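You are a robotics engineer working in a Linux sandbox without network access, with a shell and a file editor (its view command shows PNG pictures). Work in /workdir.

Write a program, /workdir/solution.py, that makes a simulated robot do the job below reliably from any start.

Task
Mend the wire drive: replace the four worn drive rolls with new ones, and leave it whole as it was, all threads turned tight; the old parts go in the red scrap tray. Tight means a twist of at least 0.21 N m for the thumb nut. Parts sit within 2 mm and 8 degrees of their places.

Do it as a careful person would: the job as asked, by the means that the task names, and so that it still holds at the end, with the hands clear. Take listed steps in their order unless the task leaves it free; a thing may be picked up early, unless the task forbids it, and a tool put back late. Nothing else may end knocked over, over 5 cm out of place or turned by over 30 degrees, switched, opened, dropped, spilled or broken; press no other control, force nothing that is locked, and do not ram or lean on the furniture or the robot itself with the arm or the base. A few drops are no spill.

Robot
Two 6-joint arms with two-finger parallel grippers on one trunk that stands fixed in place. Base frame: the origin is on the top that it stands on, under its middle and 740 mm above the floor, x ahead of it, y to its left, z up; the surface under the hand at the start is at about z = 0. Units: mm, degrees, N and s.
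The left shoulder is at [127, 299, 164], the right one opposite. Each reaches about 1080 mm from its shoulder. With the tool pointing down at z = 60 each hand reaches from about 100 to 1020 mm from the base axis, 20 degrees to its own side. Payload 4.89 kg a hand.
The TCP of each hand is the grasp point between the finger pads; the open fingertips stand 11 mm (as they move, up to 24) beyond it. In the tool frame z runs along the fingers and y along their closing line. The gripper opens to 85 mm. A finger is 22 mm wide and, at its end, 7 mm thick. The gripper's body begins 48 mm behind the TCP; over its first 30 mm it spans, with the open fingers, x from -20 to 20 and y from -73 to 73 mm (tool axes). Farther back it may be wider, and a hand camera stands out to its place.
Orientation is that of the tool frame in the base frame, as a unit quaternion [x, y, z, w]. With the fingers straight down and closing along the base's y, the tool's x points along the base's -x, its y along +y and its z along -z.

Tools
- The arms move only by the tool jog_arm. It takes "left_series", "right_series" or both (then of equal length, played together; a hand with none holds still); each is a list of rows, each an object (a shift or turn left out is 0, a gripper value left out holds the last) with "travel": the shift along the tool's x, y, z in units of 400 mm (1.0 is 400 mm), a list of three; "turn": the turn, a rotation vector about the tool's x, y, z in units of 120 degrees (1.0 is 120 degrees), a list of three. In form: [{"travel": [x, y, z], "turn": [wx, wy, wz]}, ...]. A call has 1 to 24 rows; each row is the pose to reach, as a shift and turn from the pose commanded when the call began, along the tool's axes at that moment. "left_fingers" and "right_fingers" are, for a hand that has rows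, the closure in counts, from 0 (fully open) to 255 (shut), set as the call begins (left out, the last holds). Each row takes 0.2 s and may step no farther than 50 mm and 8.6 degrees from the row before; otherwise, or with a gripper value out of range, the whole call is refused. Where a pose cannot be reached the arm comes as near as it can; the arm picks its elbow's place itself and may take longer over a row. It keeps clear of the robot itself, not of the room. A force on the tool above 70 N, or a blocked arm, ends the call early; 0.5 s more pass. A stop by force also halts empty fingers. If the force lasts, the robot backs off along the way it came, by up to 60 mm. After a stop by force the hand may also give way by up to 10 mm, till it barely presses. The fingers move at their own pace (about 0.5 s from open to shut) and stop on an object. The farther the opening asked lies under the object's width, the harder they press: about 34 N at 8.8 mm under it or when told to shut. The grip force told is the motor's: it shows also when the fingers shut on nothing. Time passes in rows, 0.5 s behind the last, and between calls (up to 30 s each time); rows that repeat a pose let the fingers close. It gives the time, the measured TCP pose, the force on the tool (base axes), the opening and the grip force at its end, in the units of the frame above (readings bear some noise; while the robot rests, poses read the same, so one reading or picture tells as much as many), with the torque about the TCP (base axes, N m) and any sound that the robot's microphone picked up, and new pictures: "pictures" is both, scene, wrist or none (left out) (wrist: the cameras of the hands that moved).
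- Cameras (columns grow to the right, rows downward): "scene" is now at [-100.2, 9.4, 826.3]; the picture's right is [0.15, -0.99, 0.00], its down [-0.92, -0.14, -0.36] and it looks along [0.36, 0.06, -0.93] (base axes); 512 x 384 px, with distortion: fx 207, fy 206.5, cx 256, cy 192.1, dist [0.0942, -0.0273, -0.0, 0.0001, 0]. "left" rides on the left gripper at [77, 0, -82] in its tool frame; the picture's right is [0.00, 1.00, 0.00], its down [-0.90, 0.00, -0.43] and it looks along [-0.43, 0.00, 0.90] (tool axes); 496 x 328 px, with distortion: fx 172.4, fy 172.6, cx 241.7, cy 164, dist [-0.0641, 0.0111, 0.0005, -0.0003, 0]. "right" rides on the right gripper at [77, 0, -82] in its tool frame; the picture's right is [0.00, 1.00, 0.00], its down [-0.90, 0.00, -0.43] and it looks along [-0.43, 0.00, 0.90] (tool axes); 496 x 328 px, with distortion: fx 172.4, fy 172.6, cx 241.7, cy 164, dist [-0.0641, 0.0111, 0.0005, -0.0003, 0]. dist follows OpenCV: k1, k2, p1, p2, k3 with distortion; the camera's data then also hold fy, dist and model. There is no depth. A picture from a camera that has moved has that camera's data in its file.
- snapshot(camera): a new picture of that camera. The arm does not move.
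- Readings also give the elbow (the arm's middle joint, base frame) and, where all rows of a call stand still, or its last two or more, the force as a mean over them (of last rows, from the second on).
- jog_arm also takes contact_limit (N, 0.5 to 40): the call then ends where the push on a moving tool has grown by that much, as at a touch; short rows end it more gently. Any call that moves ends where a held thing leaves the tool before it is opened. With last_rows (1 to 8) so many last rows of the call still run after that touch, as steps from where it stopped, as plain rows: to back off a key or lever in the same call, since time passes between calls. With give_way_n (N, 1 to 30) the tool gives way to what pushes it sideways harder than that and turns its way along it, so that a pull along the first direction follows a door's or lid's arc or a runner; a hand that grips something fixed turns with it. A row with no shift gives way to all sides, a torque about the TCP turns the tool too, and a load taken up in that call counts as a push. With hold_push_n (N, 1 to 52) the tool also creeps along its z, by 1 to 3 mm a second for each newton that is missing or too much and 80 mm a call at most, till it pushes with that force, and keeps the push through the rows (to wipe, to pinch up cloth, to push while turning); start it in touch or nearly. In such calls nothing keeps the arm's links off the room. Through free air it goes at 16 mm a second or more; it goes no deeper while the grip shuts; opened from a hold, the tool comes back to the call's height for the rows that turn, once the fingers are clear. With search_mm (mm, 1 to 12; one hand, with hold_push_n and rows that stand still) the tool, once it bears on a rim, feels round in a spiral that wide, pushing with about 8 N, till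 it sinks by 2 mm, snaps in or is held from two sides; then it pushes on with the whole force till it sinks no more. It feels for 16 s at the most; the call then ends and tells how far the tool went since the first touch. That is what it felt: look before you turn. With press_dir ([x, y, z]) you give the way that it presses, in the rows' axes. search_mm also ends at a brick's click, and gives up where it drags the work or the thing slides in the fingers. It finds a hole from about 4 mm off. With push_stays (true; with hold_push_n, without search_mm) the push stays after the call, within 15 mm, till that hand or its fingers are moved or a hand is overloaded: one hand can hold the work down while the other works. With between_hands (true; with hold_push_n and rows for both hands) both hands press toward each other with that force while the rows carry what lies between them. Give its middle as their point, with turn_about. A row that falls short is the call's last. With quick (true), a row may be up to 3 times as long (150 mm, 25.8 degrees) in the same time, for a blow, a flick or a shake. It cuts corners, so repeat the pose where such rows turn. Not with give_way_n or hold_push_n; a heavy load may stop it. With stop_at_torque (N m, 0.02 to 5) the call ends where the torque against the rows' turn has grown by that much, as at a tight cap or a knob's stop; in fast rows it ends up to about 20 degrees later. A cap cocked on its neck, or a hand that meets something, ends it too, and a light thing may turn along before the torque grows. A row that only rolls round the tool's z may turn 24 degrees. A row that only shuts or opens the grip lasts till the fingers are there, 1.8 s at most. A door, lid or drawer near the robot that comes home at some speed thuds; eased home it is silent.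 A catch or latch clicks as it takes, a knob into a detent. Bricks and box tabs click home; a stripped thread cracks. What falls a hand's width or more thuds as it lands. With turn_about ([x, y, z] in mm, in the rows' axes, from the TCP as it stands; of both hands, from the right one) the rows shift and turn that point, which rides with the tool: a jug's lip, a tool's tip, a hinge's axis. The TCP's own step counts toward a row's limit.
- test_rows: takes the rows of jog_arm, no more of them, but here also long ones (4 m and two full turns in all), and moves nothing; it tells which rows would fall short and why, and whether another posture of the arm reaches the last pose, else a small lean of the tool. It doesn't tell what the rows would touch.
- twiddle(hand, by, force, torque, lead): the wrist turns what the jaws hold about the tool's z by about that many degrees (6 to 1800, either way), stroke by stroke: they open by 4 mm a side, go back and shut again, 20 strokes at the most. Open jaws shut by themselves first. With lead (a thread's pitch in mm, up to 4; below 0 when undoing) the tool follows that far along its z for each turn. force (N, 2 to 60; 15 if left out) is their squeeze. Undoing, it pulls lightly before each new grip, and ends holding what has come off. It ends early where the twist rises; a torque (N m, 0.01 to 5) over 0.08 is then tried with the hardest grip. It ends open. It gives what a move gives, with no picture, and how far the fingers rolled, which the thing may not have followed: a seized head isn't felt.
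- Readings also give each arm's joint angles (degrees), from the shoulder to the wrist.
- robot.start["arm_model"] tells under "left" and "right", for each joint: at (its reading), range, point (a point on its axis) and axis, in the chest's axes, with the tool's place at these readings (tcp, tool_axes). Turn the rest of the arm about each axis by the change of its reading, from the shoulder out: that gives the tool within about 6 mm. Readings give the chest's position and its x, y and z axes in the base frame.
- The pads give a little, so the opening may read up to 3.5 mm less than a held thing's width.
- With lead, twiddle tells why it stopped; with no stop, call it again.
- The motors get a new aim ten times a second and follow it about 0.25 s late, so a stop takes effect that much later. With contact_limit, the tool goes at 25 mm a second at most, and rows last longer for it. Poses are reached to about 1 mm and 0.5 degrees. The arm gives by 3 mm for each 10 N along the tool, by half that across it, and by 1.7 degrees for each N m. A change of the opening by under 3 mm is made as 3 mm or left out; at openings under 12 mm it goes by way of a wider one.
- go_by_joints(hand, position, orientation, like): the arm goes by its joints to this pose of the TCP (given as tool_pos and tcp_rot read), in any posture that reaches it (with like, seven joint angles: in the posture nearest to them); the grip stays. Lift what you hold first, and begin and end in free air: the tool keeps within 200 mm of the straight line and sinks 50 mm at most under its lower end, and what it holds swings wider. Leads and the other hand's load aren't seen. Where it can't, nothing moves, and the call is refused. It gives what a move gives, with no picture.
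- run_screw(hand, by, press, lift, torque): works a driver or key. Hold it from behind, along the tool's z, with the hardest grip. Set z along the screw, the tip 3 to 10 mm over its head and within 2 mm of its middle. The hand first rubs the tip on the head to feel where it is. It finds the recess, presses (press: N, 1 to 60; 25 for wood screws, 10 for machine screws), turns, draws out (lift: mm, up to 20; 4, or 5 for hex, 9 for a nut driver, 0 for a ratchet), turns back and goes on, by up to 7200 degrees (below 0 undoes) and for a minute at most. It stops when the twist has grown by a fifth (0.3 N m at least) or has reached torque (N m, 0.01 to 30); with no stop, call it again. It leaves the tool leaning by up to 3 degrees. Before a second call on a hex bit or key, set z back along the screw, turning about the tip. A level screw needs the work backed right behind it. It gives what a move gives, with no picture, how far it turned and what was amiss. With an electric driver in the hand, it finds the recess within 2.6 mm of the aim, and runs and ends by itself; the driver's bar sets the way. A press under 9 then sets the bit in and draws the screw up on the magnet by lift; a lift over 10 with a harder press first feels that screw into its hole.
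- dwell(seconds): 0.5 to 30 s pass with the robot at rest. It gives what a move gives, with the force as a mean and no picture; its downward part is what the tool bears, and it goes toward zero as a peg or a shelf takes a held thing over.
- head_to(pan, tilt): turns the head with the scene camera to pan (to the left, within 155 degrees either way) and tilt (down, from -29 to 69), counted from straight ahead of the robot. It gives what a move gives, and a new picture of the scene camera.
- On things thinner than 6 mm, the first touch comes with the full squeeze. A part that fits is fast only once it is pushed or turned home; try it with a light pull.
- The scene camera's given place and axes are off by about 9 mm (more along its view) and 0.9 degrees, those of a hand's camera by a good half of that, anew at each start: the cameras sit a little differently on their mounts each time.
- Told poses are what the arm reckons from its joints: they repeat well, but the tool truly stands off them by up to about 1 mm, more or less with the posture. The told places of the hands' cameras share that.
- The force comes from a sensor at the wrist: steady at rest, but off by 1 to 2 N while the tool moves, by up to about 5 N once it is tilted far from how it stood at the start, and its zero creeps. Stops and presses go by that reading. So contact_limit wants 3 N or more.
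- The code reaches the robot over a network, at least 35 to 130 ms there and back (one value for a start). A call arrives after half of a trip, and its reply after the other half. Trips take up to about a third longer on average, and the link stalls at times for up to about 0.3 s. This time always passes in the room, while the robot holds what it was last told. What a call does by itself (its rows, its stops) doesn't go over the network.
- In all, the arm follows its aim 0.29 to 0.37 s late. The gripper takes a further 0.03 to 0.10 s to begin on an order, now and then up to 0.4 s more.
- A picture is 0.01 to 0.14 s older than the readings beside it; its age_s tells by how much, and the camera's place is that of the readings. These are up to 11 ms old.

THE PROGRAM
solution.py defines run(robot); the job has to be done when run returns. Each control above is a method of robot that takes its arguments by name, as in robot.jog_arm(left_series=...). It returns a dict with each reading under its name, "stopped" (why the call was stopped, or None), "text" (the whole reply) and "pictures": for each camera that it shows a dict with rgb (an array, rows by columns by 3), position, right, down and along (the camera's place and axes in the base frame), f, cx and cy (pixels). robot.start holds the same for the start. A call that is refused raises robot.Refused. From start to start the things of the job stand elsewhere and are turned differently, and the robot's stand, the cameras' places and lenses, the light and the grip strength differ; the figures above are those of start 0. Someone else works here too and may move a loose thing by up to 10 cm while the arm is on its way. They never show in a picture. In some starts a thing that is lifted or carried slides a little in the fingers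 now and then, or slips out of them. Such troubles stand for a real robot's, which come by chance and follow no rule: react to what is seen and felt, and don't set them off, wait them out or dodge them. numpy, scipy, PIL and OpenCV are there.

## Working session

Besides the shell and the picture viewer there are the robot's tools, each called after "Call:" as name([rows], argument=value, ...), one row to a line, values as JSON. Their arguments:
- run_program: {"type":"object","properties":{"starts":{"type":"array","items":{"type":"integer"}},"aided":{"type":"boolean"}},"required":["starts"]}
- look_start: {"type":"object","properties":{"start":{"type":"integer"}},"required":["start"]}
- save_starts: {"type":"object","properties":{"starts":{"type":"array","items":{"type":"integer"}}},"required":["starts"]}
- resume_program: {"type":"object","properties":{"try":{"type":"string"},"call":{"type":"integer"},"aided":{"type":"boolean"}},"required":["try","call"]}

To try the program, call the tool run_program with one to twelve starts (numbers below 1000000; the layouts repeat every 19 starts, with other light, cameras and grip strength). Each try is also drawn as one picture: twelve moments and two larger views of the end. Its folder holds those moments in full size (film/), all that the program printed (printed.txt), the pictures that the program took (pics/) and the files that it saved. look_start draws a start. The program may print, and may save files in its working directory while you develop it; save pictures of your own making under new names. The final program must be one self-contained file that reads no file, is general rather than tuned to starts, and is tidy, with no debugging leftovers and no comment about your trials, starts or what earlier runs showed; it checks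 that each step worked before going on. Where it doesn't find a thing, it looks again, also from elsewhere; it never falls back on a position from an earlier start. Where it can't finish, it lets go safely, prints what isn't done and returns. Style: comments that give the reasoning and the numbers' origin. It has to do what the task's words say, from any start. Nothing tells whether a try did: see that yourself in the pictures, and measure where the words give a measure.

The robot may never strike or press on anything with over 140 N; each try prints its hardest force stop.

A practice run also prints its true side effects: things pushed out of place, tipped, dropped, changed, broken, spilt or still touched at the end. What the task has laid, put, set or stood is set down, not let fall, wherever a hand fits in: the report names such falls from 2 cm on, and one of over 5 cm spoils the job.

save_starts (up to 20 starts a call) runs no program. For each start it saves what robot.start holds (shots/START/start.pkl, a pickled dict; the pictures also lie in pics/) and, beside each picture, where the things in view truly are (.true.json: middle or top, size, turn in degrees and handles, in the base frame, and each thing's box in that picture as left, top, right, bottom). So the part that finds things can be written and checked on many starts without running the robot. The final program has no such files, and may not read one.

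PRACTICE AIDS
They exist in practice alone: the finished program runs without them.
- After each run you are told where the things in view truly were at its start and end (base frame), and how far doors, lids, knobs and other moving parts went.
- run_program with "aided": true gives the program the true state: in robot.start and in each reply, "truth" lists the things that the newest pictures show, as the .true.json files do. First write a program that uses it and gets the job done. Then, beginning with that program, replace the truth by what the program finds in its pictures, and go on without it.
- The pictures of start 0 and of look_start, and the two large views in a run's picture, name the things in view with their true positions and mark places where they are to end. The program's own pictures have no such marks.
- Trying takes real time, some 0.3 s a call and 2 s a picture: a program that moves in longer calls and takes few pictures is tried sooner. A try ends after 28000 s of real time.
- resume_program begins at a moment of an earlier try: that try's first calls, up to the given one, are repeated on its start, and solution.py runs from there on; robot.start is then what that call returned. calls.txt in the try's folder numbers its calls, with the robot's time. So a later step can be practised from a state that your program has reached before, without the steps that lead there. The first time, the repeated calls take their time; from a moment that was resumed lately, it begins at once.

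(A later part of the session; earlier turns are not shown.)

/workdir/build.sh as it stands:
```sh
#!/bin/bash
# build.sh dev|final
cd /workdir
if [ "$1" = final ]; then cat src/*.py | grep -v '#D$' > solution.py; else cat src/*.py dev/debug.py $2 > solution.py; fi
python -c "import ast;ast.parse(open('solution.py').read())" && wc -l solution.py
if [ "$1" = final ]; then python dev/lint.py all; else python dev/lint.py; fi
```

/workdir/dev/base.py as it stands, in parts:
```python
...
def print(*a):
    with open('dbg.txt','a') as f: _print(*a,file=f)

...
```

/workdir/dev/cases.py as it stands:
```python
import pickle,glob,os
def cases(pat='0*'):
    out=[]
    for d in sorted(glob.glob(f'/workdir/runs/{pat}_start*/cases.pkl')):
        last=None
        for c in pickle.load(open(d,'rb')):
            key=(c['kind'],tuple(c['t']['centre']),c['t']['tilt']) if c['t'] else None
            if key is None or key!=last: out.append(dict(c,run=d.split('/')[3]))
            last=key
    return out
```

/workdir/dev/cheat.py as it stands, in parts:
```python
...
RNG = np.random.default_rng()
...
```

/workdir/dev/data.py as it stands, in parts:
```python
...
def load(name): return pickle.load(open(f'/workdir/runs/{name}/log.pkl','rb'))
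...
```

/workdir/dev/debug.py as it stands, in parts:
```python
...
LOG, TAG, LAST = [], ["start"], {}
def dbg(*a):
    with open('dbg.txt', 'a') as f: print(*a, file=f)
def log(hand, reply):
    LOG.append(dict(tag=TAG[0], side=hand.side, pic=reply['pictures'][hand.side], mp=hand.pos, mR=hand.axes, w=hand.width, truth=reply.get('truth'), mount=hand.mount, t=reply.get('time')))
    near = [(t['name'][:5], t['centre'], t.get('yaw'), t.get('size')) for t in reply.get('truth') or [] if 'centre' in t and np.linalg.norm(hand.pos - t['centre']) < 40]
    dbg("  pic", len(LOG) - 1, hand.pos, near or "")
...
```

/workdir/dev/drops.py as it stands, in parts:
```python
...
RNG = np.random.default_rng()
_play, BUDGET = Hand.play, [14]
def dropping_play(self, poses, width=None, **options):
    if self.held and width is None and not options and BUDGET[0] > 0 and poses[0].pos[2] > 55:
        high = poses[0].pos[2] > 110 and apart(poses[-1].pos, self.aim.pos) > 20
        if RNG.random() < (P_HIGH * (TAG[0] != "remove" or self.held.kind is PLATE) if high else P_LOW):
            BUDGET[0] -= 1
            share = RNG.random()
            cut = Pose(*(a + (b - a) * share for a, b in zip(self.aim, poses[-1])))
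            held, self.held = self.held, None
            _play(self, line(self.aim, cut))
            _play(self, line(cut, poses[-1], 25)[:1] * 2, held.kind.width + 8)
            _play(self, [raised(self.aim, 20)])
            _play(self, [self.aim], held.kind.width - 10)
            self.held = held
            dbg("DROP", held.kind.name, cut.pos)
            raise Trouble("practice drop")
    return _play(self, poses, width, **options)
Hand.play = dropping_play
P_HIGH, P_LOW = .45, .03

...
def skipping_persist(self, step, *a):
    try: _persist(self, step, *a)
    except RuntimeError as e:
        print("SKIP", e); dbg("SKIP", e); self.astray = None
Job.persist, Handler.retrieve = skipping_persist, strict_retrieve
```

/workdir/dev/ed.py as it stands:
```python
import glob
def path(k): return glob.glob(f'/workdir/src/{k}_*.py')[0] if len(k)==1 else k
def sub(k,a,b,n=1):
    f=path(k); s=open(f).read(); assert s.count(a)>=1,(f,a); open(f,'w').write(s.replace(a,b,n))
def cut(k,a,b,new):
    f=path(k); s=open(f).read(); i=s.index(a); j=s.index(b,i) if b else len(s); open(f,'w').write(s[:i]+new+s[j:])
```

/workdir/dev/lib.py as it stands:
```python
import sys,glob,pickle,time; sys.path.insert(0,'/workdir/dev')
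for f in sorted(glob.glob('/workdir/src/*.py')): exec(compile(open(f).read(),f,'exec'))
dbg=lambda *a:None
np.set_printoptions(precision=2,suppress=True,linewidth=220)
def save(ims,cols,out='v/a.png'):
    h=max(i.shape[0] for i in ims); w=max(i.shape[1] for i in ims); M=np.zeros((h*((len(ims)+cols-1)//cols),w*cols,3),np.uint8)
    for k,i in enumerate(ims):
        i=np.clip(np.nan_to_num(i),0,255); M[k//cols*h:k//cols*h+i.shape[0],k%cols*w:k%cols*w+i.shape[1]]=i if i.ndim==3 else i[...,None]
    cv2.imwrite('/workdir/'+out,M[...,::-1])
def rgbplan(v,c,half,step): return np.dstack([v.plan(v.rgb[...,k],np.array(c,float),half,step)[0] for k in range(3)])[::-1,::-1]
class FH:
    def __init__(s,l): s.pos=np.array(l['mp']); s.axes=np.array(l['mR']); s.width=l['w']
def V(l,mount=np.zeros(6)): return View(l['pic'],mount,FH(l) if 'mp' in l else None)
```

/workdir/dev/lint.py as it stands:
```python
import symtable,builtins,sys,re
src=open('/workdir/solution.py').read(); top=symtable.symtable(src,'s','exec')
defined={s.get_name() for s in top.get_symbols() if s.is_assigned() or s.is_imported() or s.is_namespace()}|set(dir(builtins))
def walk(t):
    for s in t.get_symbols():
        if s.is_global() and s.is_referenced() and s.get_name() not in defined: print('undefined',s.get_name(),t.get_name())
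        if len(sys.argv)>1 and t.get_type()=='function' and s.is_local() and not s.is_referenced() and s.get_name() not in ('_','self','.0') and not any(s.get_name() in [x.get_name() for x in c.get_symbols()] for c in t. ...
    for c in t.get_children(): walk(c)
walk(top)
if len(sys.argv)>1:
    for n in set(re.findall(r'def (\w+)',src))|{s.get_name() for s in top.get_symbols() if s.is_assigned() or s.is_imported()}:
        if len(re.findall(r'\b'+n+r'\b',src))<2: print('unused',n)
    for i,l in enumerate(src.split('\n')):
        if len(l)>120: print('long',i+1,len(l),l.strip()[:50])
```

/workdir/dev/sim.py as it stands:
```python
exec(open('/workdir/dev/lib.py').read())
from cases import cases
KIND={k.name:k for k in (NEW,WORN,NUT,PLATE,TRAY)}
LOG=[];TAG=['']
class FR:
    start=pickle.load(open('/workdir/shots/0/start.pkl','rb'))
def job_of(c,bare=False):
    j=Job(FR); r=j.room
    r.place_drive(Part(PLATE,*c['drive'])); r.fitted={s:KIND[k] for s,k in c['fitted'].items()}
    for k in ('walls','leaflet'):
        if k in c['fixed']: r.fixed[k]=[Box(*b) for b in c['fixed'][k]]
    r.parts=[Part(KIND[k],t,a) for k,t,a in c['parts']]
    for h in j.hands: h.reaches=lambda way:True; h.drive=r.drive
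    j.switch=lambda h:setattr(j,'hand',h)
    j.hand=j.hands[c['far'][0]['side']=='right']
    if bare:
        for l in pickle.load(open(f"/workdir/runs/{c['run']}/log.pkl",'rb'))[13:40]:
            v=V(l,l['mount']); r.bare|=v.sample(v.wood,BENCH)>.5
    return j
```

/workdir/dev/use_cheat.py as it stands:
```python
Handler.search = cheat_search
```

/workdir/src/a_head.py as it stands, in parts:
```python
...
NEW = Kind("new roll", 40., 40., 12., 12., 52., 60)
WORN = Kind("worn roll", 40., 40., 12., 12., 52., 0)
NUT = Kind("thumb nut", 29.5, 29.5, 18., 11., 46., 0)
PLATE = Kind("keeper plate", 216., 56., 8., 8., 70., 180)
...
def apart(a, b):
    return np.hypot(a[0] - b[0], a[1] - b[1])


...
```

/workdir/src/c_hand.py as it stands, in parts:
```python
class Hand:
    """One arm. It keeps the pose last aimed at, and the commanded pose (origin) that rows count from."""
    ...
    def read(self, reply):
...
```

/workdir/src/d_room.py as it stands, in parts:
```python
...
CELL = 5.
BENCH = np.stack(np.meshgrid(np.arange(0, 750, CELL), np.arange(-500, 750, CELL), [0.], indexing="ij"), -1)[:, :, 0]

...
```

```bash
cd /workdir && cat > /tmp/e.py <<'E'
import sys; sys.path.insert(0,'dev')
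from ed import *
sub('d','np.arange(0, 750, CELL)','np.arange(45, 750, CELL)')
cut('dev/drops.py','_play, BUDGET','            share = RNG','''_play, BUDGET = Hand.play, {("remove", PLATE): 1, ("remove", NUT): 1, ("scrap", WORN): 4, ("fit", NEW): 6, ("fit", PLATE): 2, ("screw_on", NUT): 4}
def dropping_play(self, poses, width=None, **options):
    key = self.held and (TAG[0], self.held.kind)
    if self.held and width is None and not options and BUDGET.get(key) and min(poses[-1].pos[2], self.aim.pos[2]) > 110:
        if RNG.random() < (P_HIGH if apart(poses[-1].pos, self.aim.pos) > 20 else P_LOW) * (.25 if TAG[0] == "remove" else 1):
            BUDGET[key] -= 1
''')
sub('dev/drops.py','.45, .03','.6, .25')
sub('dev/drops.py','except RuntimeError as e:\n        print("SKIP", e); dbg("SKIP", e); self.astray = None','except (RuntimeError, Trouble) as e:\n        dbg("SKIP", e); self.astray = None\n        if self.hand.held: raise')
E
python /tmp/e.py && ./build.sh dev "dev/cheat.py dev/drops.py dev/use_cheat.py"
```

```text
1531 solution.py
undefined suspects search
undefined fit_stray search
```

Call:
run_program(starts=[1,3,4,5,6,7,9,12,17,18], aided=true)

```text
start 1: the program ran to its end; ended at 2259 s after 1568 calls; force stops 0; side effects: none; picture: runs/018_start1/film.png
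truly, at the start (base frame, mm): new drive roll middle [275.0, 242.0, 6.0], turned 112.0 degrees; new drive roll middle [108.0, 80.0, 6.0], turned 176.0 degrees; new drive roll middle [197.0, 337.0, 6.0], turned 61.0 degrees; new drive roll middle [370.0, 340.0, 6.0], turned 108.0 degrees; keeper plate middle [250.0, 70.0, 91.0], turned -90.0 degrees; thumb nut middle [250.0, 162.0, 104.0], turned -90.0 degrees; thumb nut middle [250.0, -22.0, 104.0], turned -90.0 degrees; worn drive roll middle [229.0, 108.0, 80.0], turned -90.0 degrees; worn drive roll middle [229.0, 32.0, 80.0], turned -90.0 degrees; worn drive roll middle [270.0, 108.0, 80.0], turned -90.0 degrees; worn drive roll middle [270.0, 32.0, 80.0], turned -90.0 degrees; red scrap tray top [199.0, -157.0, 4.0], turned -56.0 degrees; leaflet middle [553.0, 18.0, 133.0], turned -98.0 degrees; red scrap tray middle [199.0, -157.0, 15.0], turned -56.0 degrees
truly, at the end (base frame, mm): new drive roll middle [270.0, 32.0, 80.0], turned 32.0 degrees; new drive roll middle [229.0, 32.0, 80.0], turned 150.0 degrees; new drive roll middle [270.0, 108.0, 80.0], turned -154.0 degrees; new drive roll middle [230.0, 108.0, 80.0], turned 94.0 degrees; keeper plate middle [405.0, 69.0, 4.0], turned -90.0 degrees; thumb nut middle [498.0, 683.0, 12.0], turned -76.0 degrees; thumb nut middle [250.0, -22.0, 104.0], turned 167.0 degrees; worn drive roll middle [155.0, -154.0, 10.0], turned -145.0 degrees; worn drive roll middle [207.0, -117.0, 10.0], turned -145.0 degrees; worn drive roll middle [194.0, -199.0, 10.0], turned -160.0 degrees; worn drive roll middle [240.0, -162.0, 10.0], turned -115.0 degrees; red scrap tray top [199.0, -157.0, 4.0], turned -56.0 degrees; leaflet middle [553.0, 18.0, 133.0], turned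 -98.0 degrees; red scrap tray middle [199.0, -157.0, 15.0], turned -56.0 degrees
done

start 3: the program ran to its end; ended at 2570 s after 1634 calls; force stops 0; side effects: none; picture: runs/018_start3/film.png
truly, at the start (base frame, mm): new drive roll middle [321.0, 291.0, 6.0], turned 99.0 degrees; new drive roll middle [161.0, 69.0, 6.0], turned -85.0 degrees; new drive roll middle [387.0, 348.0, 6.0], turned -67.0 degrees; new drive roll middle [119.0, 151.0, 6.0], turned -176.0 degrees; keeper plate middle [300.0, 70.0, 91.0], turned -90.0 degrees; thumb nut middle [300.0, 162.0, 104.0], turned -90.0 degrees; thumb nut middle [300.0, -22.0, 104.0], turned -90.0 degrees; worn drive roll middle [279.0, 108.0, 80.0], turned -90.0 degrees; worn drive roll middle [279.0, 32.0, 80.0], turned -90.0 degrees; worn drive roll middle [320.0, 108.0, 80.0], turned -90.0 degrees; worn drive roll middle [320.0, 32.0, 80.0], turned -90.0 degrees; red scrap tray top [232.0, -152.0, 4.0], turned -90.0 degrees; leaflet middle [563.0, 123.0, 133.0], turned -79.0 degrees; corner block middle [482.0, -355.0, 22.0], turned -90.0 degrees
truly, at the end (base frame, mm): new drive roll middle [280.0, 108.0, 80.0], turned 91.0 degrees; new drive roll middle [280.0, 32.0, 80.0], turned 30.0 degrees; new drive roll middle [320.0, 108.0, 80.0], turned -90.0 degrees; new drive roll middle [320.0, 32.0, 80.0], turned 151.0 degrees; keeper plate middle [465.0, -258.0, 4.0], turned 180.0 degrees; thumb nut middle [300.0, 162.0, 104.0], turned 168.0 degrees; thumb nut middle [300.0, -22.0, 104.0], turned 45.0 degrees; worn drive roll middle [200.0, -124.0, 10.0], turned -180.0 degrees; worn drive roll middle [264.0, -124.0, 10.0], turned 180.0 degrees; worn drive roll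 middle [200.0, -179.0, 10.0], turned 0.0 degrees; worn drive roll middle [261.0, -180.0, 10.0], turned -166.0 degrees; red scrap tray top [232.0, -152.0, 4.0], turned -90.0 degrees; red scrap tray middle [232.0, -152.0, 15.0], turned -90.0 degrees; leaflet middle [563.0, 123.0, 133.0], turned -79.0 degrees
done

start 4: the program ran to its end; ended at 2838 s after 1789 calls; force stops 0; side effects: none; picture: runs/018_start4/film.png
truly, at the start (base frame, mm): new drive roll middle [197.0, -86.0, 6.0], turned 125.0 degrees; new drive roll middle [147.0, 252.0, 6.0], turned -21.0 degrees; new drive roll middle [285.0, 220.0, 6.0], turned 169.0 degrees; new drive roll middle [135.0, -14.0, 6.0], turned 65.0 degrees; keeper plate middle [300.0, -30.0, 91.0], turned -90.0 degrees; thumb nut middle [300.0, 62.0, 104.0], turned -90.0 degrees; thumb nut middle [300.0, -122.0, 104.0], turned -90.0 degrees; worn drive roll middle [279.0, 8.0, 80.0], turned -90.0 degrees; worn drive roll middle [280.0, -68.0, 80.0], turned -90.0 degrees; red scrap tray top [341.0, -280.0, 4.0], turned -76.0 degrees; leaflet middle [584.0, -109.0, 133.0], turned -92.0 degrees; corner block middle [482.0, -455.0, 22.0], turned -90.0 degrees; corner block middle [377.0, -455.0, 22.0], turned -90.0 degrees; corner block middle [482.0, -560.0, 22.0], turned -90.0 degrees; red scrap tray middle [341.0, -280.0, 15.0], turned -76.0 degrees; stop pin middle [290.0, -424.0, 30.0], turned 90.0 degrees
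truly, at the end (base frame, mm): new drive roll middle [280.0, -68.0, 80.0], turned 150.0 degrees; new drive roll middle [321.0, 8.0, 80.0], turned -30.0 degrees; new drive roll middle [280.0, 8.0, 80.0], turned 150.0 degrees; new drive roll middle [321.0, -68.0, 80.0], turned 29.0 degrees; keeper plate middle [221.0, -38.0, 7.0], turned -90.0 degrees; thumb nut middle [300.0, 62.0, 104.0], turned -120.0 degrees; thumb nut middle [300.0, -122.0, 104.0], turned 0.0 degrees; worn drive roll middle [302.0, -264.0, 10.0], turned -165.0 degrees; worn drive roll middle [364.0, -243.0, 10.0], turned 105.0 degrees; worn drive roll middle [315.0, -317.0, 10.0], turned -165.0 degrees; worn drive roll middle [378.0, -302.0, 10.0], turned -165.0 degrees; red scrap tray top [342.0, -281.0, 4.0], turned -76.0 degrees; leaflet middle [596.0, -111.0, 133.0], turned -94.0 degrees; red scrap tray middle [342.0, -281.0, 15.0], turned -76.0 degrees
done

start 5: the program ran to its end; ended at 3177 s after 2471 calls; force stops 0; side effects: wd nut0 on the floor; picture: runs/018_start5/film.png
truly, at the start (base frame, mm): new drive roll middle [215.0, -38.0, 6.0], turned -71.0 degrees; new drive roll middle [403.0, 153.0, 6.0], turned 111.0 degrees; new drive roll middle [156.0, 224.0, 6.0], turned -99.0 degrees; new drive roll middle [178.0, 82.0, 6.0], turned 82.0 degrees; keeper plate middle [300.0, -30.0, 91.0], turned -90.0 degrees; thumb nut middle [300.0, 62.0, 104.0], turned -90.0 degrees; thumb nut middle [300.0, -122.0, 104.0], turned -90.0 degrees; worn drive roll middle [279.0, 8.0, 80.0], turned -90.0 degrees; worn drive roll middle [279.0, -68.0, 80.0], turned -90.0 degrees; worn drive roll middle [320.0, 8.0, 80.0], turned -90.0 degrees; worn drive roll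 middle [320.0, -68.0, 80.0], turned -90.0 degrees; red scrap tray top [278.0, -289.0, 4.0], turned -98.0 degrees; corner block middle [482.0, -455.0, 22.0], turned -90.0 degrees; leaflet middle [577.0, -139.0, 133.0], turned -93.0 degrees; corner block middle [482.0, -560.0, 22.0], turned -90.0 degrees; corner block middle [377.0, -455.0, 22.0], turned -90.0 degrees
truly, at the end (base frame, mm): new drive roll middle [280.0, 8.0, 80.0], turned -91.0 degrees; new drive roll middle [320.0, -68.0, 80.0], turned 88.0 degrees; new drive roll middle [279.0, -68.0, 80.0], turned 88.0 degrees; keeper plate middle [300.0, -30.0, 91.0], turned -90.0 degrees; thumb nut middle [300.0, 62.0, 104.0], turned 146.0 degrees; worn drive roll middle [243.0, -314.0, 10.0], turned -10.0 degrees; worn drive roll middle [304.0, -325.0, 10.0], turned -10.0 degrees; worn drive roll middle [103.0, 130.0, 6.0], turned -46.0 degrees; worn drive roll middle [314.0, -269.0, 10.0], turned 51.0 degrees; red scrap tray top [279.0, -290.0, 4.0], turned -98.0 degrees
done

start 6: the program ran to its end; ended at 623 s after 212 calls; force stops 0; side effects: wd worn1 is still touched; picture: runs/018_start6/film.png
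truly, at the start (base frame, mm): new drive roll middle [296.0, 447.0, 6.0], turned 170.0 degrees; new drive roll middle [490.0, 385.0, 6.0], turned -150.0 degrees; new drive roll middle [335.0, 303.0, 6.0], turned -90.0 degrees; new drive roll middle [129.0, 166.0, 6.0], turned -122.0 degrees; keeper plate middle [300.0, 120.0, 91.0], turned -90.0 degrees; thumb nut middle [300.0, 212.0, 104.0], turned -90.0 degrees; thumb nut middle [300.0, 28.0, 104.0], turned -90.0 degrees; worn drive roll middle [279.0, 158.0, 80.0], turned -90.0 degrees; worn drive roll middle [279.0, 82.0, 80.0], turned -90.0 degrees; worn drive roll middle [320.0, 158.0, 80.0], turned -90.0 degrees; worn drive roll middle [320.0, 82.0, 80.0], turned -90.0 degrees; red scrap tray top [254.0, -97.0, 4.0], turned -78.0 degrees; leaflet middle [528.0, 110.0, 133.0], turned -87.0 degrees; red scrap tray middle [254.0, -97.0, 15.0], turned -78.0 degrees; stop pin middle [290.0, -274.0, 30.0], turned 90.0 degrees
truly, at the end (base frame, mm): new drive roll middle [296.0, 447.0, 6.0], turned 170.0 degrees; new drive roll middle [490.0, 385.0, 6.0], turned -150.0 degrees; new drive roll middle [335.0, 303.0, 6.0], turned -90.0 degrees; new drive roll middle [129.0, 166.0, 6.0], turned -122.0 degrees; keeper plate middle [105.0, -155.0, 4.0], turned -90.0 degrees; thumb nut middle [359.0, 385.0, 9.0], turned -80.0 degrees; thumb nut middle [135.0, 250.0, 9.0], turned -90.0 degrees; worn drive roll middle [279.0, 158.0, 80.0], turned -90.0 degrees; worn drive roll middle [280.0, -63.0, 48.0], turned -155.0 degrees; worn drive roll middle [320.0, 158.0, 80.0], turned -90.0 degrees; worn drive roll middle [320.0, 82.0, 80.0], turned -90.0 degrees; red scrap tray top [254.0, -97.0, 4.0], turned -78.0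 degrees; red scrap tray middle [254.0, -97.0, 15.0], turned -78.0 degrees; thick washer middle [227.0, -290.0, 4.0], turned 90.0 degrees; stop pin middle [290.0, -328.0, 30.0], turned 90.0 degrees; leaflet middle [528.0, 110.0, 133.0], turned -87.0 degrees
solution.py", line 164, in sample
    uv = self.pixels(points)
  File "solution.py", line 144, in pixels
    x, y, depth = np.moveaxis((points - self.eye) @ self.axes, -1, 0)
                               ~~~~~~~^~~~~~~~~~
ValueError: operands could not be broadcast together with shapes (0,) (3,)

start 7: the program ran to its end; ended at 2480 s after 1936 calls; force stops 0; side effects: none; picture: runs/018_start7/film.png
truly, at the start (base frame, mm): new drive roll middle [329.0, 203.0, 6.0], turned -1.0 degrees; new drive roll middle [436.0, 142.0, 6.0], turned 179.0 degrees; new drive roll middle [446.0, 71.0, 6.0], turned -146.0 degrees; new drive roll middle [107.0, 39.0, 6.0], turned -125.0 degrees; keeper plate middle [300.0, -30.0, 91.0], turned -90.0 degrees; thumb nut middle [300.0, 62.0, 104.0], turned -90.0 degrees; thumb nut middle [300.0, -122.0, 104.0], turned -90.0 degrees; worn drive roll middle [279.0, 8.0, 80.0], turned -90.0 degrees; worn drive roll middle [279.0, -68.0, 80.0], turned -90.0 degrees; worn drive roll middle [320.0, 8.0, 80.0], turned -90.0 degrees; worn drive roll middle [320.0, -68.0, 80.0], turned -90.0 degrees; red scrap tray top [311.0, -261.0, 4.0], turned -116.0 degrees; leaflet middle [599.0, -71.0, 133.0], turned -94.0 degrees; red scrap tray middle [311.0, -261.0, 15.0], turned -116.0 degrees; corner block middle [482.0, -455.0, 22.0], turned -90.0 degrees; corner block middle [377.0, -455.0, 22.0], turned -90.0 degrees
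truly, at the end (base frame, mm): 
done

start 9: the program ran to its end; ended at 2568 s after 1950 calls; force stops 1, the hardest at 70 N; side effects: none; picture: runs/018_start9/film.png
truly, at the start (base frame, mm): new drive roll middle [326.0, 294.0, 6.0], turned -159.0 degrees; new drive roll middle [153.0, 317.0, 6.0], turned -37.0 degrees; new drive roll middle [335.0, 403.0, 6.0], turned 26.0 degrees; new drive roll middle [145.0, 124.0, 6.0], turned 68.0 degrees; keeper plate middle [250.0, 120.0, 91.0], turned -90.0 degrees; thumb nut middle [250.0, 212.0, 104.0], turned -90.0 degrees; thumb nut middle [250.0, 28.0, 104.0], turned -90.0 degrees; worn drive roll middle [229.0, 158.0, 80.0], turned -90.0 degrees; worn drive roll middle [229.0, 82.0, 80.0], turned -90.0 degrees; worn drive roll middle [270.0, 158.0, 80.0], turned -90.0 degrees; worn drive roll middle [270.0, 82.0, 80.0], turned -90.0 degrees; red scrap tray top [318.0, -131.0, 4.0], turned -88.0 degrees; leaflet middle [534.0, 115.0, 133.0], turned -89.0 degrees; red scrap tray middle [318.0, -131.0, 15.0], turned -88.0 degrees
truly, at the end (base frame, mm): new drive roll middle [270.0, 82.0, 80.0], turned 90.0 degrees; new drive roll middle [230.0, 158.0, 80.0], turned -28.0 degrees; new drive roll middle [270.0, 158.0, 80.0], turned 30.0 degrees; new drive roll middle [229.0, 82.0, 80.0], turned 89.0 degrees; keeper plate middle [525.0, -274.0, 4.0], turned -90.0 degrees; thumb nut middle [-61.0, -820.0, 15.0], turned -102.0 degrees; thumb nut middle [250.0, 28.0, 104.0], turned 75.0 degrees; worn drive roll middle [286.0, -104.0, 10.0], turned 0.0 degrees; worn drive roll middle [349.0, -104.0, 10.0], turned -180.0 degrees; worn drive roll middle [285.0, -160.0, 10.0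], turned 0.0 degrees; worn drive roll middle [349.0, -159.0, 10.0], turned 0.0 degrees; red scrap tray top [318.0, -131.0, 4.0], turned -88.0 degrees; red scrap tray middle [318.0, -131.0, 15.0], turned -88.0 degrees; leaflet middle [534.0, 115.0, 133.0], turned -89.0 degrees; stop pin middle [240.0, -274.0, 30.0], turned 90.0 degrees; corner block middle [327.0, -305.0, 22.0], turned -90.0 degrees
done

start 12: the program ran to its end; ended at 3380 s after 2754 calls; force stops 0; side effects: none; picture: runs/018_start12/film.png
truly, at the start (base frame, mm): new drive roll middle [195.0, 337.0, 6.0], turned 30.0 degrees; new drive roll middle [370.0, 318.0, 6.0], turned -104.0 degrees; new drive roll middle [292.0, 282.0, 6.0], turned 80.0 degrees; new drive roll middle [114.0, 82.0, 6.0], turned -23.0 degrees; keeper plate middle [250.0, 70.0, 91.0], turned -90.0 degrees; thumb nut middle [250.0, 162.0, 104.0], turned -90.0 degrees; thumb nut middle [250.0, -22.0, 104.0], turned -90.0 degrees; worn drive roll middle [229.0, 108.0, 80.0], turned -90.0 degrees; worn drive roll middle [229.0, 32.0, 80.0], turned -90.0 degrees; worn drive roll middle [270.0, 108.0, 80.0], turned -90.0 degrees; worn drive roll middle [270.0, 32.0, 80.0], turned -90.0 degrees; red scrap tray top [204.0, -170.0, 4.0], turned -100.0 degrees; leaflet middle [547.0, 177.0, 133.0], turned -98.0 degrees; red scrap tray middle [204.0, -170.0, 15.0], turned -100.0 degrees
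truly, at the end (base frame, mm): new drive roll middle [300.0, 309.0, 6.0], turned 28.0 degrees; new drive roll middle [313.0, 154.0, 25.0], turned 125.0 degrees; new drive roll middle [271.0, 32.0, 80.0], turned -150.0 degrees; new drive roll middle [230.0, 32.0, 80.0], turned -29.0 degrees; keeper plate middle [464.0, -199.0, 13.0], turned -90.0 degrees; thumb nut middle [250.0, 162.0, 104.0], turned 140.0 degrees; thumb nut middle [250.0, -22.0, 104.0], turned -32.0 degrees; worn drive roll middle [240.0, -148.0, 10.0], turned -10.0 degrees; worn drive roll middle [177.0, -137.0, 10.0], turned 174.0 degrees; worn drive roll middle [167.0, -191.0, 10.0], turned -10.0 degrees; worn drive roll middle [231.0, -204.0, 10.0], turned -10.0 degrees; red scrap tray top [204.0, -170.0, 4.0], turned -100.0 degrees; red scrap tray middle [204.0, -170.0, 15.0], turned -100.0 degrees
done

start 17: the program ran to its end; ended at 853 s after 395 calls; force stops 0; side effects: wd worn2 is still touched; picture: runs/018_start17/film.png
truly, at the start (base frame, mm): new drive roll middle [110.0, 14.0, 6.0], turned -163.0 degrees; new drive roll middle [428.0, 247.0, 6.0], turned 103.0 degrees; new drive roll middle [308.0, 158.0, 6.0], turned -27.0 degrees; new drive roll middle [418.0, 165.0, 6.0], turned 56.0 degrees; keeper plate middle [300.0, -30.0, 91.0], turned -90.0 degrees; thumb nut middle [300.0, 62.0, 104.0], turned -90.0 degrees; thumb nut middle [300.0, -122.0, 104.0], turned -90.0 degrees; worn drive roll middle [279.0, 8.0, 80.0], turned -90.0 degrees; worn drive roll middle [279.0, -68.0, 80.0], turned -90.0 degrees; worn drive roll middle [320.0, 8.0, 80.0], turned -90.0 degrees; worn drive roll middle [320.0, -68.0, 80.0], turned -90.0 degrees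; red scrap tray top [230.0, -249.0, 4.0], turned -86.0 degrees; leaflet middle [589.0, -114.0, 133.0], turned -86.0 degrees; corner block middle [482.0, -455.0, 22.0], turned -90.0 degrees; corner block middle [377.0, -455.0, 22.0], turned -90.0 degrees; stop pin middle [290.0, -424.0, 30.0], turned 90.0 degrees
truly, at the end (base frame, mm): new drive roll middle [110.0, 14.0, 6.0], turned -163.0 degrees; new drive roll middle [428.0, 247.0, 6.0], turned 103.0 degrees; new drive roll middle [308.0, 158.0, 6.0], turned -27.0 degrees; new drive roll middle [418.0, 165.0, 6.0], turned 56.0 degrees; keeper plate middle [120.0, 190.0, 4.0], turned -90.0 degrees; thumb nut middle [241.0, 206.0, 9.0], turned -90.0 degrees; thumb nut middle [135.0, -80.0, 9.0], turned 91.0 degrees; worn drive roll middle [194.0, -223.0, 10.0], turned -175.0 degrees; worn drive roll middle [258.0, -218.0, 10.0], turned -175.0 degrees; worn drive roll middle [154.0, 337.0, 18.0], turned -128.0 degrees; worn drive roll middle [264.0, -272.0, 10.0], turned -178.0 degrees; red scrap tray top [230.0, -249.0, 4.0], turned -86.0 degrees
Not finished: the left arm fell short

start 18: the program ran to its end; ended at 4087 s after 3194 calls; force stops 0; side effects: none; picture: runs/018_start18/film.png
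truly, at the start (base frame, mm): new drive roll middle [293.0, 262.0, 6.0], turned -63.0 degrees; new drive roll middle [402.0, 180.0, 6.0], turned 146.0 degrees; new drive roll middle [142.0, 169.0, 6.0], turned -30.0 degrees; new drive roll middle [251.0, 187.0, 6.0], turned -16.0 degrees; keeper plate middle [250.0, -80.0, 91.0], turned -90.0 degrees; thumb nut middle [250.0, 12.0, 104.0], turned -90.0 degrees; thumb nut middle [250.0, -172.0, 104.0], turned -90.0 degrees; worn drive roll middle [230.0, -42.0, 80.0], turned -90.0 degrees; worn drive roll middle [230.0, -118.0, 80.0], turned -90.0 degrees; red scrap tray top [260.0, -326.0, 4.0], turned -113.0 degrees; leaflet middle [547.0, -111.0, 133.0], turned -90.0 degrees; corner block middle [432.0, -505.0, 22.0], turned -90.0 degrees; corner block middle [327.0, -505.0, 22.0], turned -90.0 degrees; corner block middle [432.0, -610.0, 22.0], turned -90.0 degrees; red scrap tray middle [260.0, -326.0, 15.0], turned -113.0 degrees; corner block middle [327.0, -610.0, 22.0], turned -90.0 degrees
truly, at the end (base frame, mm): new drive roll middle [293.0, 262.0, 6.0], turned -63.0 degrees; new drive roll middle [229.0, -42.0, 80.0], turned -30.0 degrees; new drive roll middle [174.0, -104.0, 20.0], turned -7.0 degrees; keeper plate middle [250.0, -80.0, 91.0], turned -90.0 degrees; thumb nut middle [439.0, -17.0, 14.0], turned 156.0 degrees; thumb nut middle [250.0, -172.0, 104.0], turned -136.0 degrees; worn drive roll middle [229.0, -118.0, 80.0], turned 150.0 degrees; worn drive roll middle [301.0, -315.0, 10.0], turned -25.0 degrees; worn drive roll middle [91.0, -260.0, 6.0], turned 135.0 degrees; worn drive roll middle [244.0, -287.0, 10.0], turned 4.0 degrees; red scrap tray top [260.0, -326.0, 4.0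], turned -113.0 degrees; leaflet middle [547.0, -111.0, 133.0], turned -90.0 degrees
done
```

```bash
cd /workdir; cat > dev/tr.py <<'E'
import sys,glob,re
for d in sorted(glob.glob(f'/workdir/runs/{sys.argv[1]}_start'+(sys.argv[2] if len(sys.argv)>2 else '*'))):
    out=[];last=None
    for l in open(d+'/dbg.txt'):
        l=l.strip(); s=None
        if l.startswith('DROP') or 'left the' in l and l.startswith('TROUBLE'): s='\n '+('D' if l[0]=='D' else 'SLIP')
        elif l.startswith('LIES'):
            m=re.match(r'LIES (\w)\w+ \w+ \[(.*)\] tilt (\d+) from drive \[(.*)\]',l); s=f"{m[1]}({','.join(m[4].replace('.','').split())},{int(float(m[2].split(',')[2]))})t{m[3]}"
        elif l.startswith(('TROUBLE','SKIP','WRONG')) and 'practice' not in l: s=re.sub(r'the |keeper plate|new roll|worn roll|thumb nut|TROUBLE |\[.*','',l)[:34].strip()
        elif 'Error' in l: s=l[:80]
        if s and (s[0]=='\n' or s not in out[-2:]): out.append(s)
        elif s: out[-1]+=''
    print('==',d.split('/')[-1],' | '.join(out).replace('| \n','\n'))
E
python dev/tr.py 018
```

```text
== 018_start1 
 SLIP | k(155,-1,4)t0 | SKIP no hand can get at 
 D | w(-106,-34,6)t180 
 D | w(-96,38,6)t180 
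 SLIP 
 D | n(94,75,11)t180 
 D | n(58,261,6)t180 
 SLIP | n(64,281,20)t90 
 D | n(95,77,11)t180 
 D | n(24,175,6)t0 
 SLIP | n(55,239,6)t0 
 SLIP | n(53,239,6)t0 
 D | n(55,223,6)t0 | no hand can get at | SKIP no hand can get at 
 D | t(-137,-125,9)t0 
 D | t(0,92,112)t0 
 D 
 D | t(248,613,12)t102 | SKIP no hand can get at
== 018_start12 
 SLIP | k(238,-244,4)t0 
 D | w(-91,-38,6)t180 
 D | n(46,228,6)t0 
 D | n(6,39,91)t58 
 D | n(169,292,6)t0 
 D | n(62,84,25)t90 | SKIP no hand can get at 
 SLIP | n(62,84,25)t90 | SKIP no hand can get at 
 SLIP | k(248,-270,13)t5 | fingers did not close on | k(201,-236,4)t0 | doesn't lie as it was set down | k(214,-269,13)t5 | could not be gripped squarely | SKIP  could not be gripped squarel 
 D | t(35,-140,9)t0 
 D | t(-23,172,9)t180 
 D | t(-24,337,9)t180 
 D | t(-18,234,9)t180
== 018_start17 
 D | t(0,92,112)t0 
 D | w(-7,39,91)t60 
 D | w(-146,367,6)t0 | left arm stopped in row 9 (left ha | left arm fell short | SKIP left arm fell short
== 018_start18 
 D | w(-150,-167,6)t0 | doesn't lie as it was set down | w(-159,-180,6)t0 | w(-160,-181,6)t0 | doesn't lie as it was set down | w(-158,-181,6)t0 | w(-6,-207,10)t0 | could not be pinned down | isn't to be seen | w(157,-315,6)t0 | doesn't lie as it was set down | SKIP  doesn't lie as it was set do 
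 D | w(-150,-171,6)t0 | doesn't lie as it was set down | w(-159,-181,6)t0 | w(-158,-180,6)t0 | doesn't lie as it was set down | w(-160,-181,6)t0 | w(-159,-180,6)t0 | doesn't lie as it was set down | w(-160,-180,6)t0 | w(-158,-180,6)t0 | doesn't lie as it was set down | w(-160,-180,6)t0 | w(-6,-207,10)t0 | isn't to be seen | SKIP  isn't to be seen 
 D | SKIP LOST 
 D | n(24,-38,87)t20 
 D | n(-75,-24,20)t90 | SKIP no hand can get at 
 D | n(-75,-24,20)t90 | SKIP no hand can get at 
 D | n(-75,-24,20)t90 | SKIP no hand can get at 
 D | k(1,0,91)t0 
 D | k(1,92,110)t0 
 D | t(-51,-93,71)t0 
 D | t(190,63,14)t155 | SKIP no hand can get at | isn't to be seen | w(-159,-180,6)t0 | doesn't lie as it was set down | w(-159,-181,6)t0 | w(-158,-180,6)t0 | doesn't lie as it was set down | w(-159,-180,6)t0 | w(-160,-180,6)t0 | doesn't lie as it was set down | w(-159,-181,6)t0 | SKIP  doesn't lie as it was set do
== 018_start3 
 D | t(0,92,112)t0 
 D | w(-23,-38,87)t22 | doesn't lie as it was set down | w(-136,210,6)t0 
 D | w(-100,-35,6)t180 
 D | w(-91,37,6)t0 
 D | n(-81,-39,6)t180 | right arm stopped in row 4 (right | right arm stopped in row 5 (right 
 D | n(301,-249,20)t90 
 D | n(-83,-38,6)t180 
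 D | n(-20,-38,80)t0 
 D | n(-110,-38,6)t0 
 D | n(21,38,80)t0 | fingers met something on their way | SKIP fingers met something on thei 
 D | t(89,-238,9)t0 
 D | t(72,-154,9)t0
== 018_start4 
 D | w(-79,-29,12)t160 
 D | w(-81,-173,6)t180 
 D | n(5,-39,98)t20 
 D | n(-91,-43,6)t0 
 D | n(-101,-37,6)t0 
 D | n(21,-38,80)t0 
 D | n(-18,-41,92)t0 
 D | n(-111,-64,6)t180 | right arm stopped in row 8 (right | n(-63,326,20)t90 | n(-58,324,20)t90 | right arm stopped in row 8 (right | n(-60,325,20)t90 | doesn't lie as it was set down | n(227,369,6)t180 
 D | k(-78,-8,7)t6 | SKIP no hand can get at 
 D | t(-188,-106,15)t90 
 D | t(43,-92,71)t0 
 D | t(1,-92,111)t0 
 D | t(1,92,112)t0 | isn't to be seen | SKIP LOST
== 018_start5 
 D | t(-105,-172,9)t0 
 D | w(-158,-123,20)t90 | doesn't lie as it was set down | w(210,205,6)t0 
 SLIP | w(213,205,6)t0 
 D | w(161,-62,6)t0 
 D | w(-91,38,6)t180 | there is no clear way | SKIP left arm stopped in row 9 (le | fingers did not close on 
 D | n(19,-41,87)t23 
 D | n(4,-37,98)t20 | something lies where  was to go 
 D | n(22,-36,87)t22 | something lies where  was to go 
 D | n(-105,-38,6)t0 
 D | n(-83,-38,6)t180 
 D | n(160,25,20)t90 | doesn't lie as it was set down | n(210,205,6)t180 
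 D | t(-305,-64,9)t180 | right arm stopped in row 4 (right | t(76,235,9)t180 
 D | t(-178,-66,9)t180 
 SLIP | t(-89,173,15)t90 
 SLIP | t(-83,202,12)t42 
 SLIP | t(-83,202,15)t90 
 D | SKIP LOST 
 D | t(-0,92,111)t0
== 018_start6 
 D | w(-181,-38,6)t0 | ValueError: operands could not be broadcast together with shapes (0,) (3,)
== 018_start7 
 D | w(-87,-36,6)t180 
 D | w(-167,23,20)t90 
 D | w(-184,-124,20)t90 
 SLIP | w(-137,-226,20)t90 
 D | w(-189,-225,6)t0 | doesn't lie as it was set down | w(-195,-124,6)t0 
 SLIP | w(-31,-242,10)t180 | isn't to be seen | w(-30,-242,10)t180 | w(-121,30,6)t0 | isn't to be seen | w(-29,-242,10)t180 
 SLIP | w(-27,-243,10)t180 | isn't to be seen | w(-29,-240,10)t180 | doesn't lie as it was set down | SKIP LOST 
 D 
 D | SKIP LOST 
 D 
 D | SKIP LOST 
 D 
 D | SKIP LOST | isn't to be seen
== 018_start9 
 SLIP | k(-1,-0,91)t0 
 D | w(-199,-54,6)t180 
 D | w(-151,-50,6)t0 
 SLIP | n(-106,3,6)t0 
 SLIP | n(78,174,6)t0 
 D | n(-24,-39,92)t0 
 D | n(-87,-39,6)t0 
 D | n(2,-38,98)t19 
 D | n(-40,-151,6)t0 
 SLIP | n(-162,-264,6)t0 
 D | n(-86,-39,6)t180 
 D | n(0,-38,103)t0 | fingers met something on their way | SKIP fingers met something on thei 
 D | t(-87,-230,9)t0 
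 D | t(61,248,15)t90 
 D | t(-78,-185,9)t0 
 D | t(-1,-92,112)t0 | right arm stopped in row 2 (right 
 SLIP | t(-1,-92,112)t0 
 SLIP | isn't to be seen | t(-312,-940,15)t90 | SKIP no hand can get at
```

```bash
cd /workdir && grep -h "TROUBLE.*stopped" runs/018_*/dbg.txt | grep -v "left the" | cut -c1-260 | sort | uniq -c | sort -rn | head -12; echo; grep -n -B9 -m1 "met something" runs/018_start3/dbg.txt | cut -c1-200 | grep -v parts; grep -n -B7 -m1 "met something" runs/018_start9/dbg.txt | cut -c1-200| grep -v parts;  grep -n -B12 -m1 "gripped squarely" runs/018_start12/dbg.txt | cut -c1-200| grep -v parts
```

```text
      1 TROUBLE the right arm stopped in row 8 (right hand): the arm was blocked (forearm on something outside); the commanded pose is now the measured one [240.1 288.4  49.3] 1441.2
      1 TROUBLE the right arm stopped in row 8 (right hand): the arm was blocked (forearm on something outside); the commanded pose is now the measured one [238.6 291.1  56.7] 1516.3
      1 TROUBLE the right arm stopped in row 8 (right hand): the arm was blocked (forearm on something outside); the commanded pose is now the measured one [236.4 289.1  69. ] 1366.2
      1 TROUBLE the right arm stopped in row 5 (right hand): the arm was blocked (forearm on something outside); the commanded pose is now the measured one [194.9 275.7  64.3] 1095.8
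      1 TROUBLE the right arm stopped in row 4 (right hand): the arm was blocked (forearm on something outside); the commanded pose is now the measured one [367.2 207.7  34.6] 2239.7
      1 TROUBLE the right arm stopped in row 4 (right hand): the arm was blocked (forearm on something outside); the commanded pose is now the measured one [163.4 260.3  38.9] 1086.4
      1 TROUBLE the right arm stopped in row 2 (right hand): the force on the tool passed its limit at 70 N (the readings are from after the stop); the commanded pose is now the measured one [249.3  28.  140.8] 2208.0
      1 TROUBLE the left arm stopped in row 9 (left hand): the arm was blocked (arm near the robot's body); the commanded pose is now the measured one [181.4 317.1  95.7] 815.5

656-  measure new roll [320.18 108.22  86.23   0.07   0.49] 1.0
657-STEP fit ['keeper plate', (0, 0, 95.0)] 1811
658-  grip right 18 [ 468. -257.   21.] 0 0 17
659-  go r [(468, -257, 71, 0)] 0
660-  pic 171 [ 467.9 -257.9   68.7] 
662-  measure keeper plate [ 464.19 -258.5     8.     -0.18   -0.  ] 0.72
663-  grip right 0 [ 464.19 -258.5    21.  ] 0 0 17
664-  go r [(464, -259, 51, 0)] 0
665:TROUBLE the fingers met something on their way round the keeper plate [ 464.5 -258.4   28.4] 1822.3
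654-  grip right 9 [ 525.48 -274.34   21.  ] 90 0 12
655-  go r [(271, 158, 148, 180), (525, -274, 148, 90), (525, -274, 71, 90)] 0
656-  pic 170 [ 525.3 -274.6   68.4] 
658-  measure keeper plate [ 525.43 -274.19    8.     89.81   -0.  ] 0.7
659-  grip right 0 [ 525.43 -274.19   21.  ] 90 0 12
660-  go r [(525, -274, 51, 90)] 0
661:TROUBLE the fingers met something on their way round the keeper plate [ 525.7 -275.    27.8] 1715.2
744-  pic 187 [ 467.5 -199.9   21. ] [('keepe', [467.0, -199.0, 13.0], -90.0, [216.0, 56.0, 8.0])]
745-  measure keeper plate [ 467.85 -199.72   18.23   89.64    5.05] 0.49
746-  held [0.18 0.36 2.77] 0.0 -5.05 moved [  0.36   0.36 -10.23]
747-  go r [(465, -200, 52, -90)] -5
748-  pic 188 [ 464.5 -200.6   51.9] [('keepe', [464.0, -199.0, 44.0], -91.0, [216.0, 56.0, 8.0])]
750-  go r [(465, -200, 52, -90)] -5
751-  set down [-0.04 -0.18 10.46] -5
752-  go r [(465, -200, 71, -90)] 0
753-  pic 189 [ 465.6 -199.8   71. ] 
755-  measure keeper plate [ 466.87 -199.89    8.     90.49   -0.  ] 0.48
756:TROUBLE the keeper plate could not be gripped squarely [ 465.6 -199.8   71. ] 1679.7
```

```bash
cd /workdir
cat > dev/pic.py <<'E'
exec(open('/workdir/dev/lib.py').read())
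ims=[];C={}
for a in sys.argv[2:]:
    r,i=a.split(':'); r=r.replace('_','_start')
    if r not in C: C[r]=pickle.load(open(f'/workdir/runs/{r}/log.pkl','rb'))
    im=np.ascontiguousarray(np.array(C[r][int(i)]['pic']['rgb'])[::-1,::-1]); cv2.putText(im,a,(2,12),0,.45,(0,255,0)); ims.append(im)
save(ims,int(sys.argv[1]))
E
python dev/pic.py 3 018_3:171 018_9:170 018_12:189; grep -n -B3 -A1 "forearm" runs/018_start4/dbg.txt | grep -v -E "parts|pic" | sed -E 's/.*right_joint angles/J/' | cut -c1-170 | head -12;  grep -n -B5 -A6 -m1 "near the robot" runs/018_start17/dbg.txt | grep -v -E "parts|pic" | sed -E 's/.*left_joint angles(.{75}).*right_elbow/J\1/' | cut -c1-330; grep -n -B8 -m1 "passed its limit" runs/018_start9/dbg.txt | grep -v -E "parts|STOP" | cut -c1-200
```

```text
425-  go r [(240, 295, 78, 90)] 0
426-  set down [-0.    0.17  0.25] 0
J: [58.1, 37.6, 0.0, 109.6, 188.3, 68.0, -24.0] | right_elbow: [191.1, -196.1, 501.1] | right joints allow a turn about the tool's z of: [200.0, -150.0] | the right forea
428:TROUBLE the right arm stopped in row 8 (right hand): the arm was blocked (forearm on something outside); the commanded pose is now the measured one [236.4 289.1  69. 
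429-STEP fit ['new roll', (-38, -20.5, 86.0)] 1372
--
454-  go r [(240, 295, 78, 90)] 0
455-  set down [-0.2  -0.29 -0.11] 0
J: [58.2, 39.1, 0.0, 108.8, 187.0, 69.1, -24.3] | right_elbow: [195.1, -188.0, 494.0] | right joints allow a turn about the tool's z of: [200.0, -150.0] | the right forea
457:TROUBLE the right arm stopped in row 8 (right hand): the arm was blocked (forearm on something outside); the commanded pose is now the measured one [240.1 288.4  49.3
458-STEP fit ['new roll', (-38, -20.5, 86.0)] 1447
--
191-  stray worn roll [154. 337.   6.] [0. 0. 1.]
192-  unreachable left 49 [155.08 329.3   26.33] 98 45
193-  unreachable left 57 [153.05 329.28  26.33] 83 45
194-  grip left 60 [157.04 329.84  26.33] 113 45 73
195-  go l [(157, 330, 76, 113)] 45
J: [25.7, -17.2, 0.0, 143.6, 93.8, 112.9, 148.7] | left_elbow: [-56.0, 468.2: [53.2, -451.0, 588.1] | left joints allow a turn about the tool's z of: [320.0, -20.0] | chest position: [0.0, -0.1, 163.9] | chest axes: [[1.0, 0.0, 0.0], [0.0, 1.0, 0.0], [0.0, 0.0, 1.0]] | head pan, tilt: [0.0, 66.0] | stops so far: 1 | stopped in r
197-TROUBLE the left arm stopped in row 9 (left hand): the arm was blocked (arm near the robot's body); the commanded pose is now the measured one [181.4 317.1  95.7] 815.5
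198-STEP scrap [(38, -20.5, 86.0)] 821
199-  go l [(202, -38, 220, -195)] 0
200-  go l [(149, -24, 220, -195)] 0
201-  go l [(202, -38, 260, -195)] 0
202-  go l [(149, -24, 260, -195)] 0
930-  pic 227 [245.3  41.6 177.1] 
931-  go r [(267, 36, 177, 195)] 0
932-  pic 228 [266.6  35.8 176.4] 
933-  stray thumb nut [250.   28.  115.5] [0. 0. 1.]
934-  grip right 0 [250.  28. 134.] 196 0 285
935-  go r [(250, 28, 184, 196)] 0
936-  grasp thumb nut [ 0.4 -0.1  0.4] 28.9
937-  go r [(250, 28, 165, 196), (165, -110, 165, 180), (165, -110, 72, 180)] 0
```

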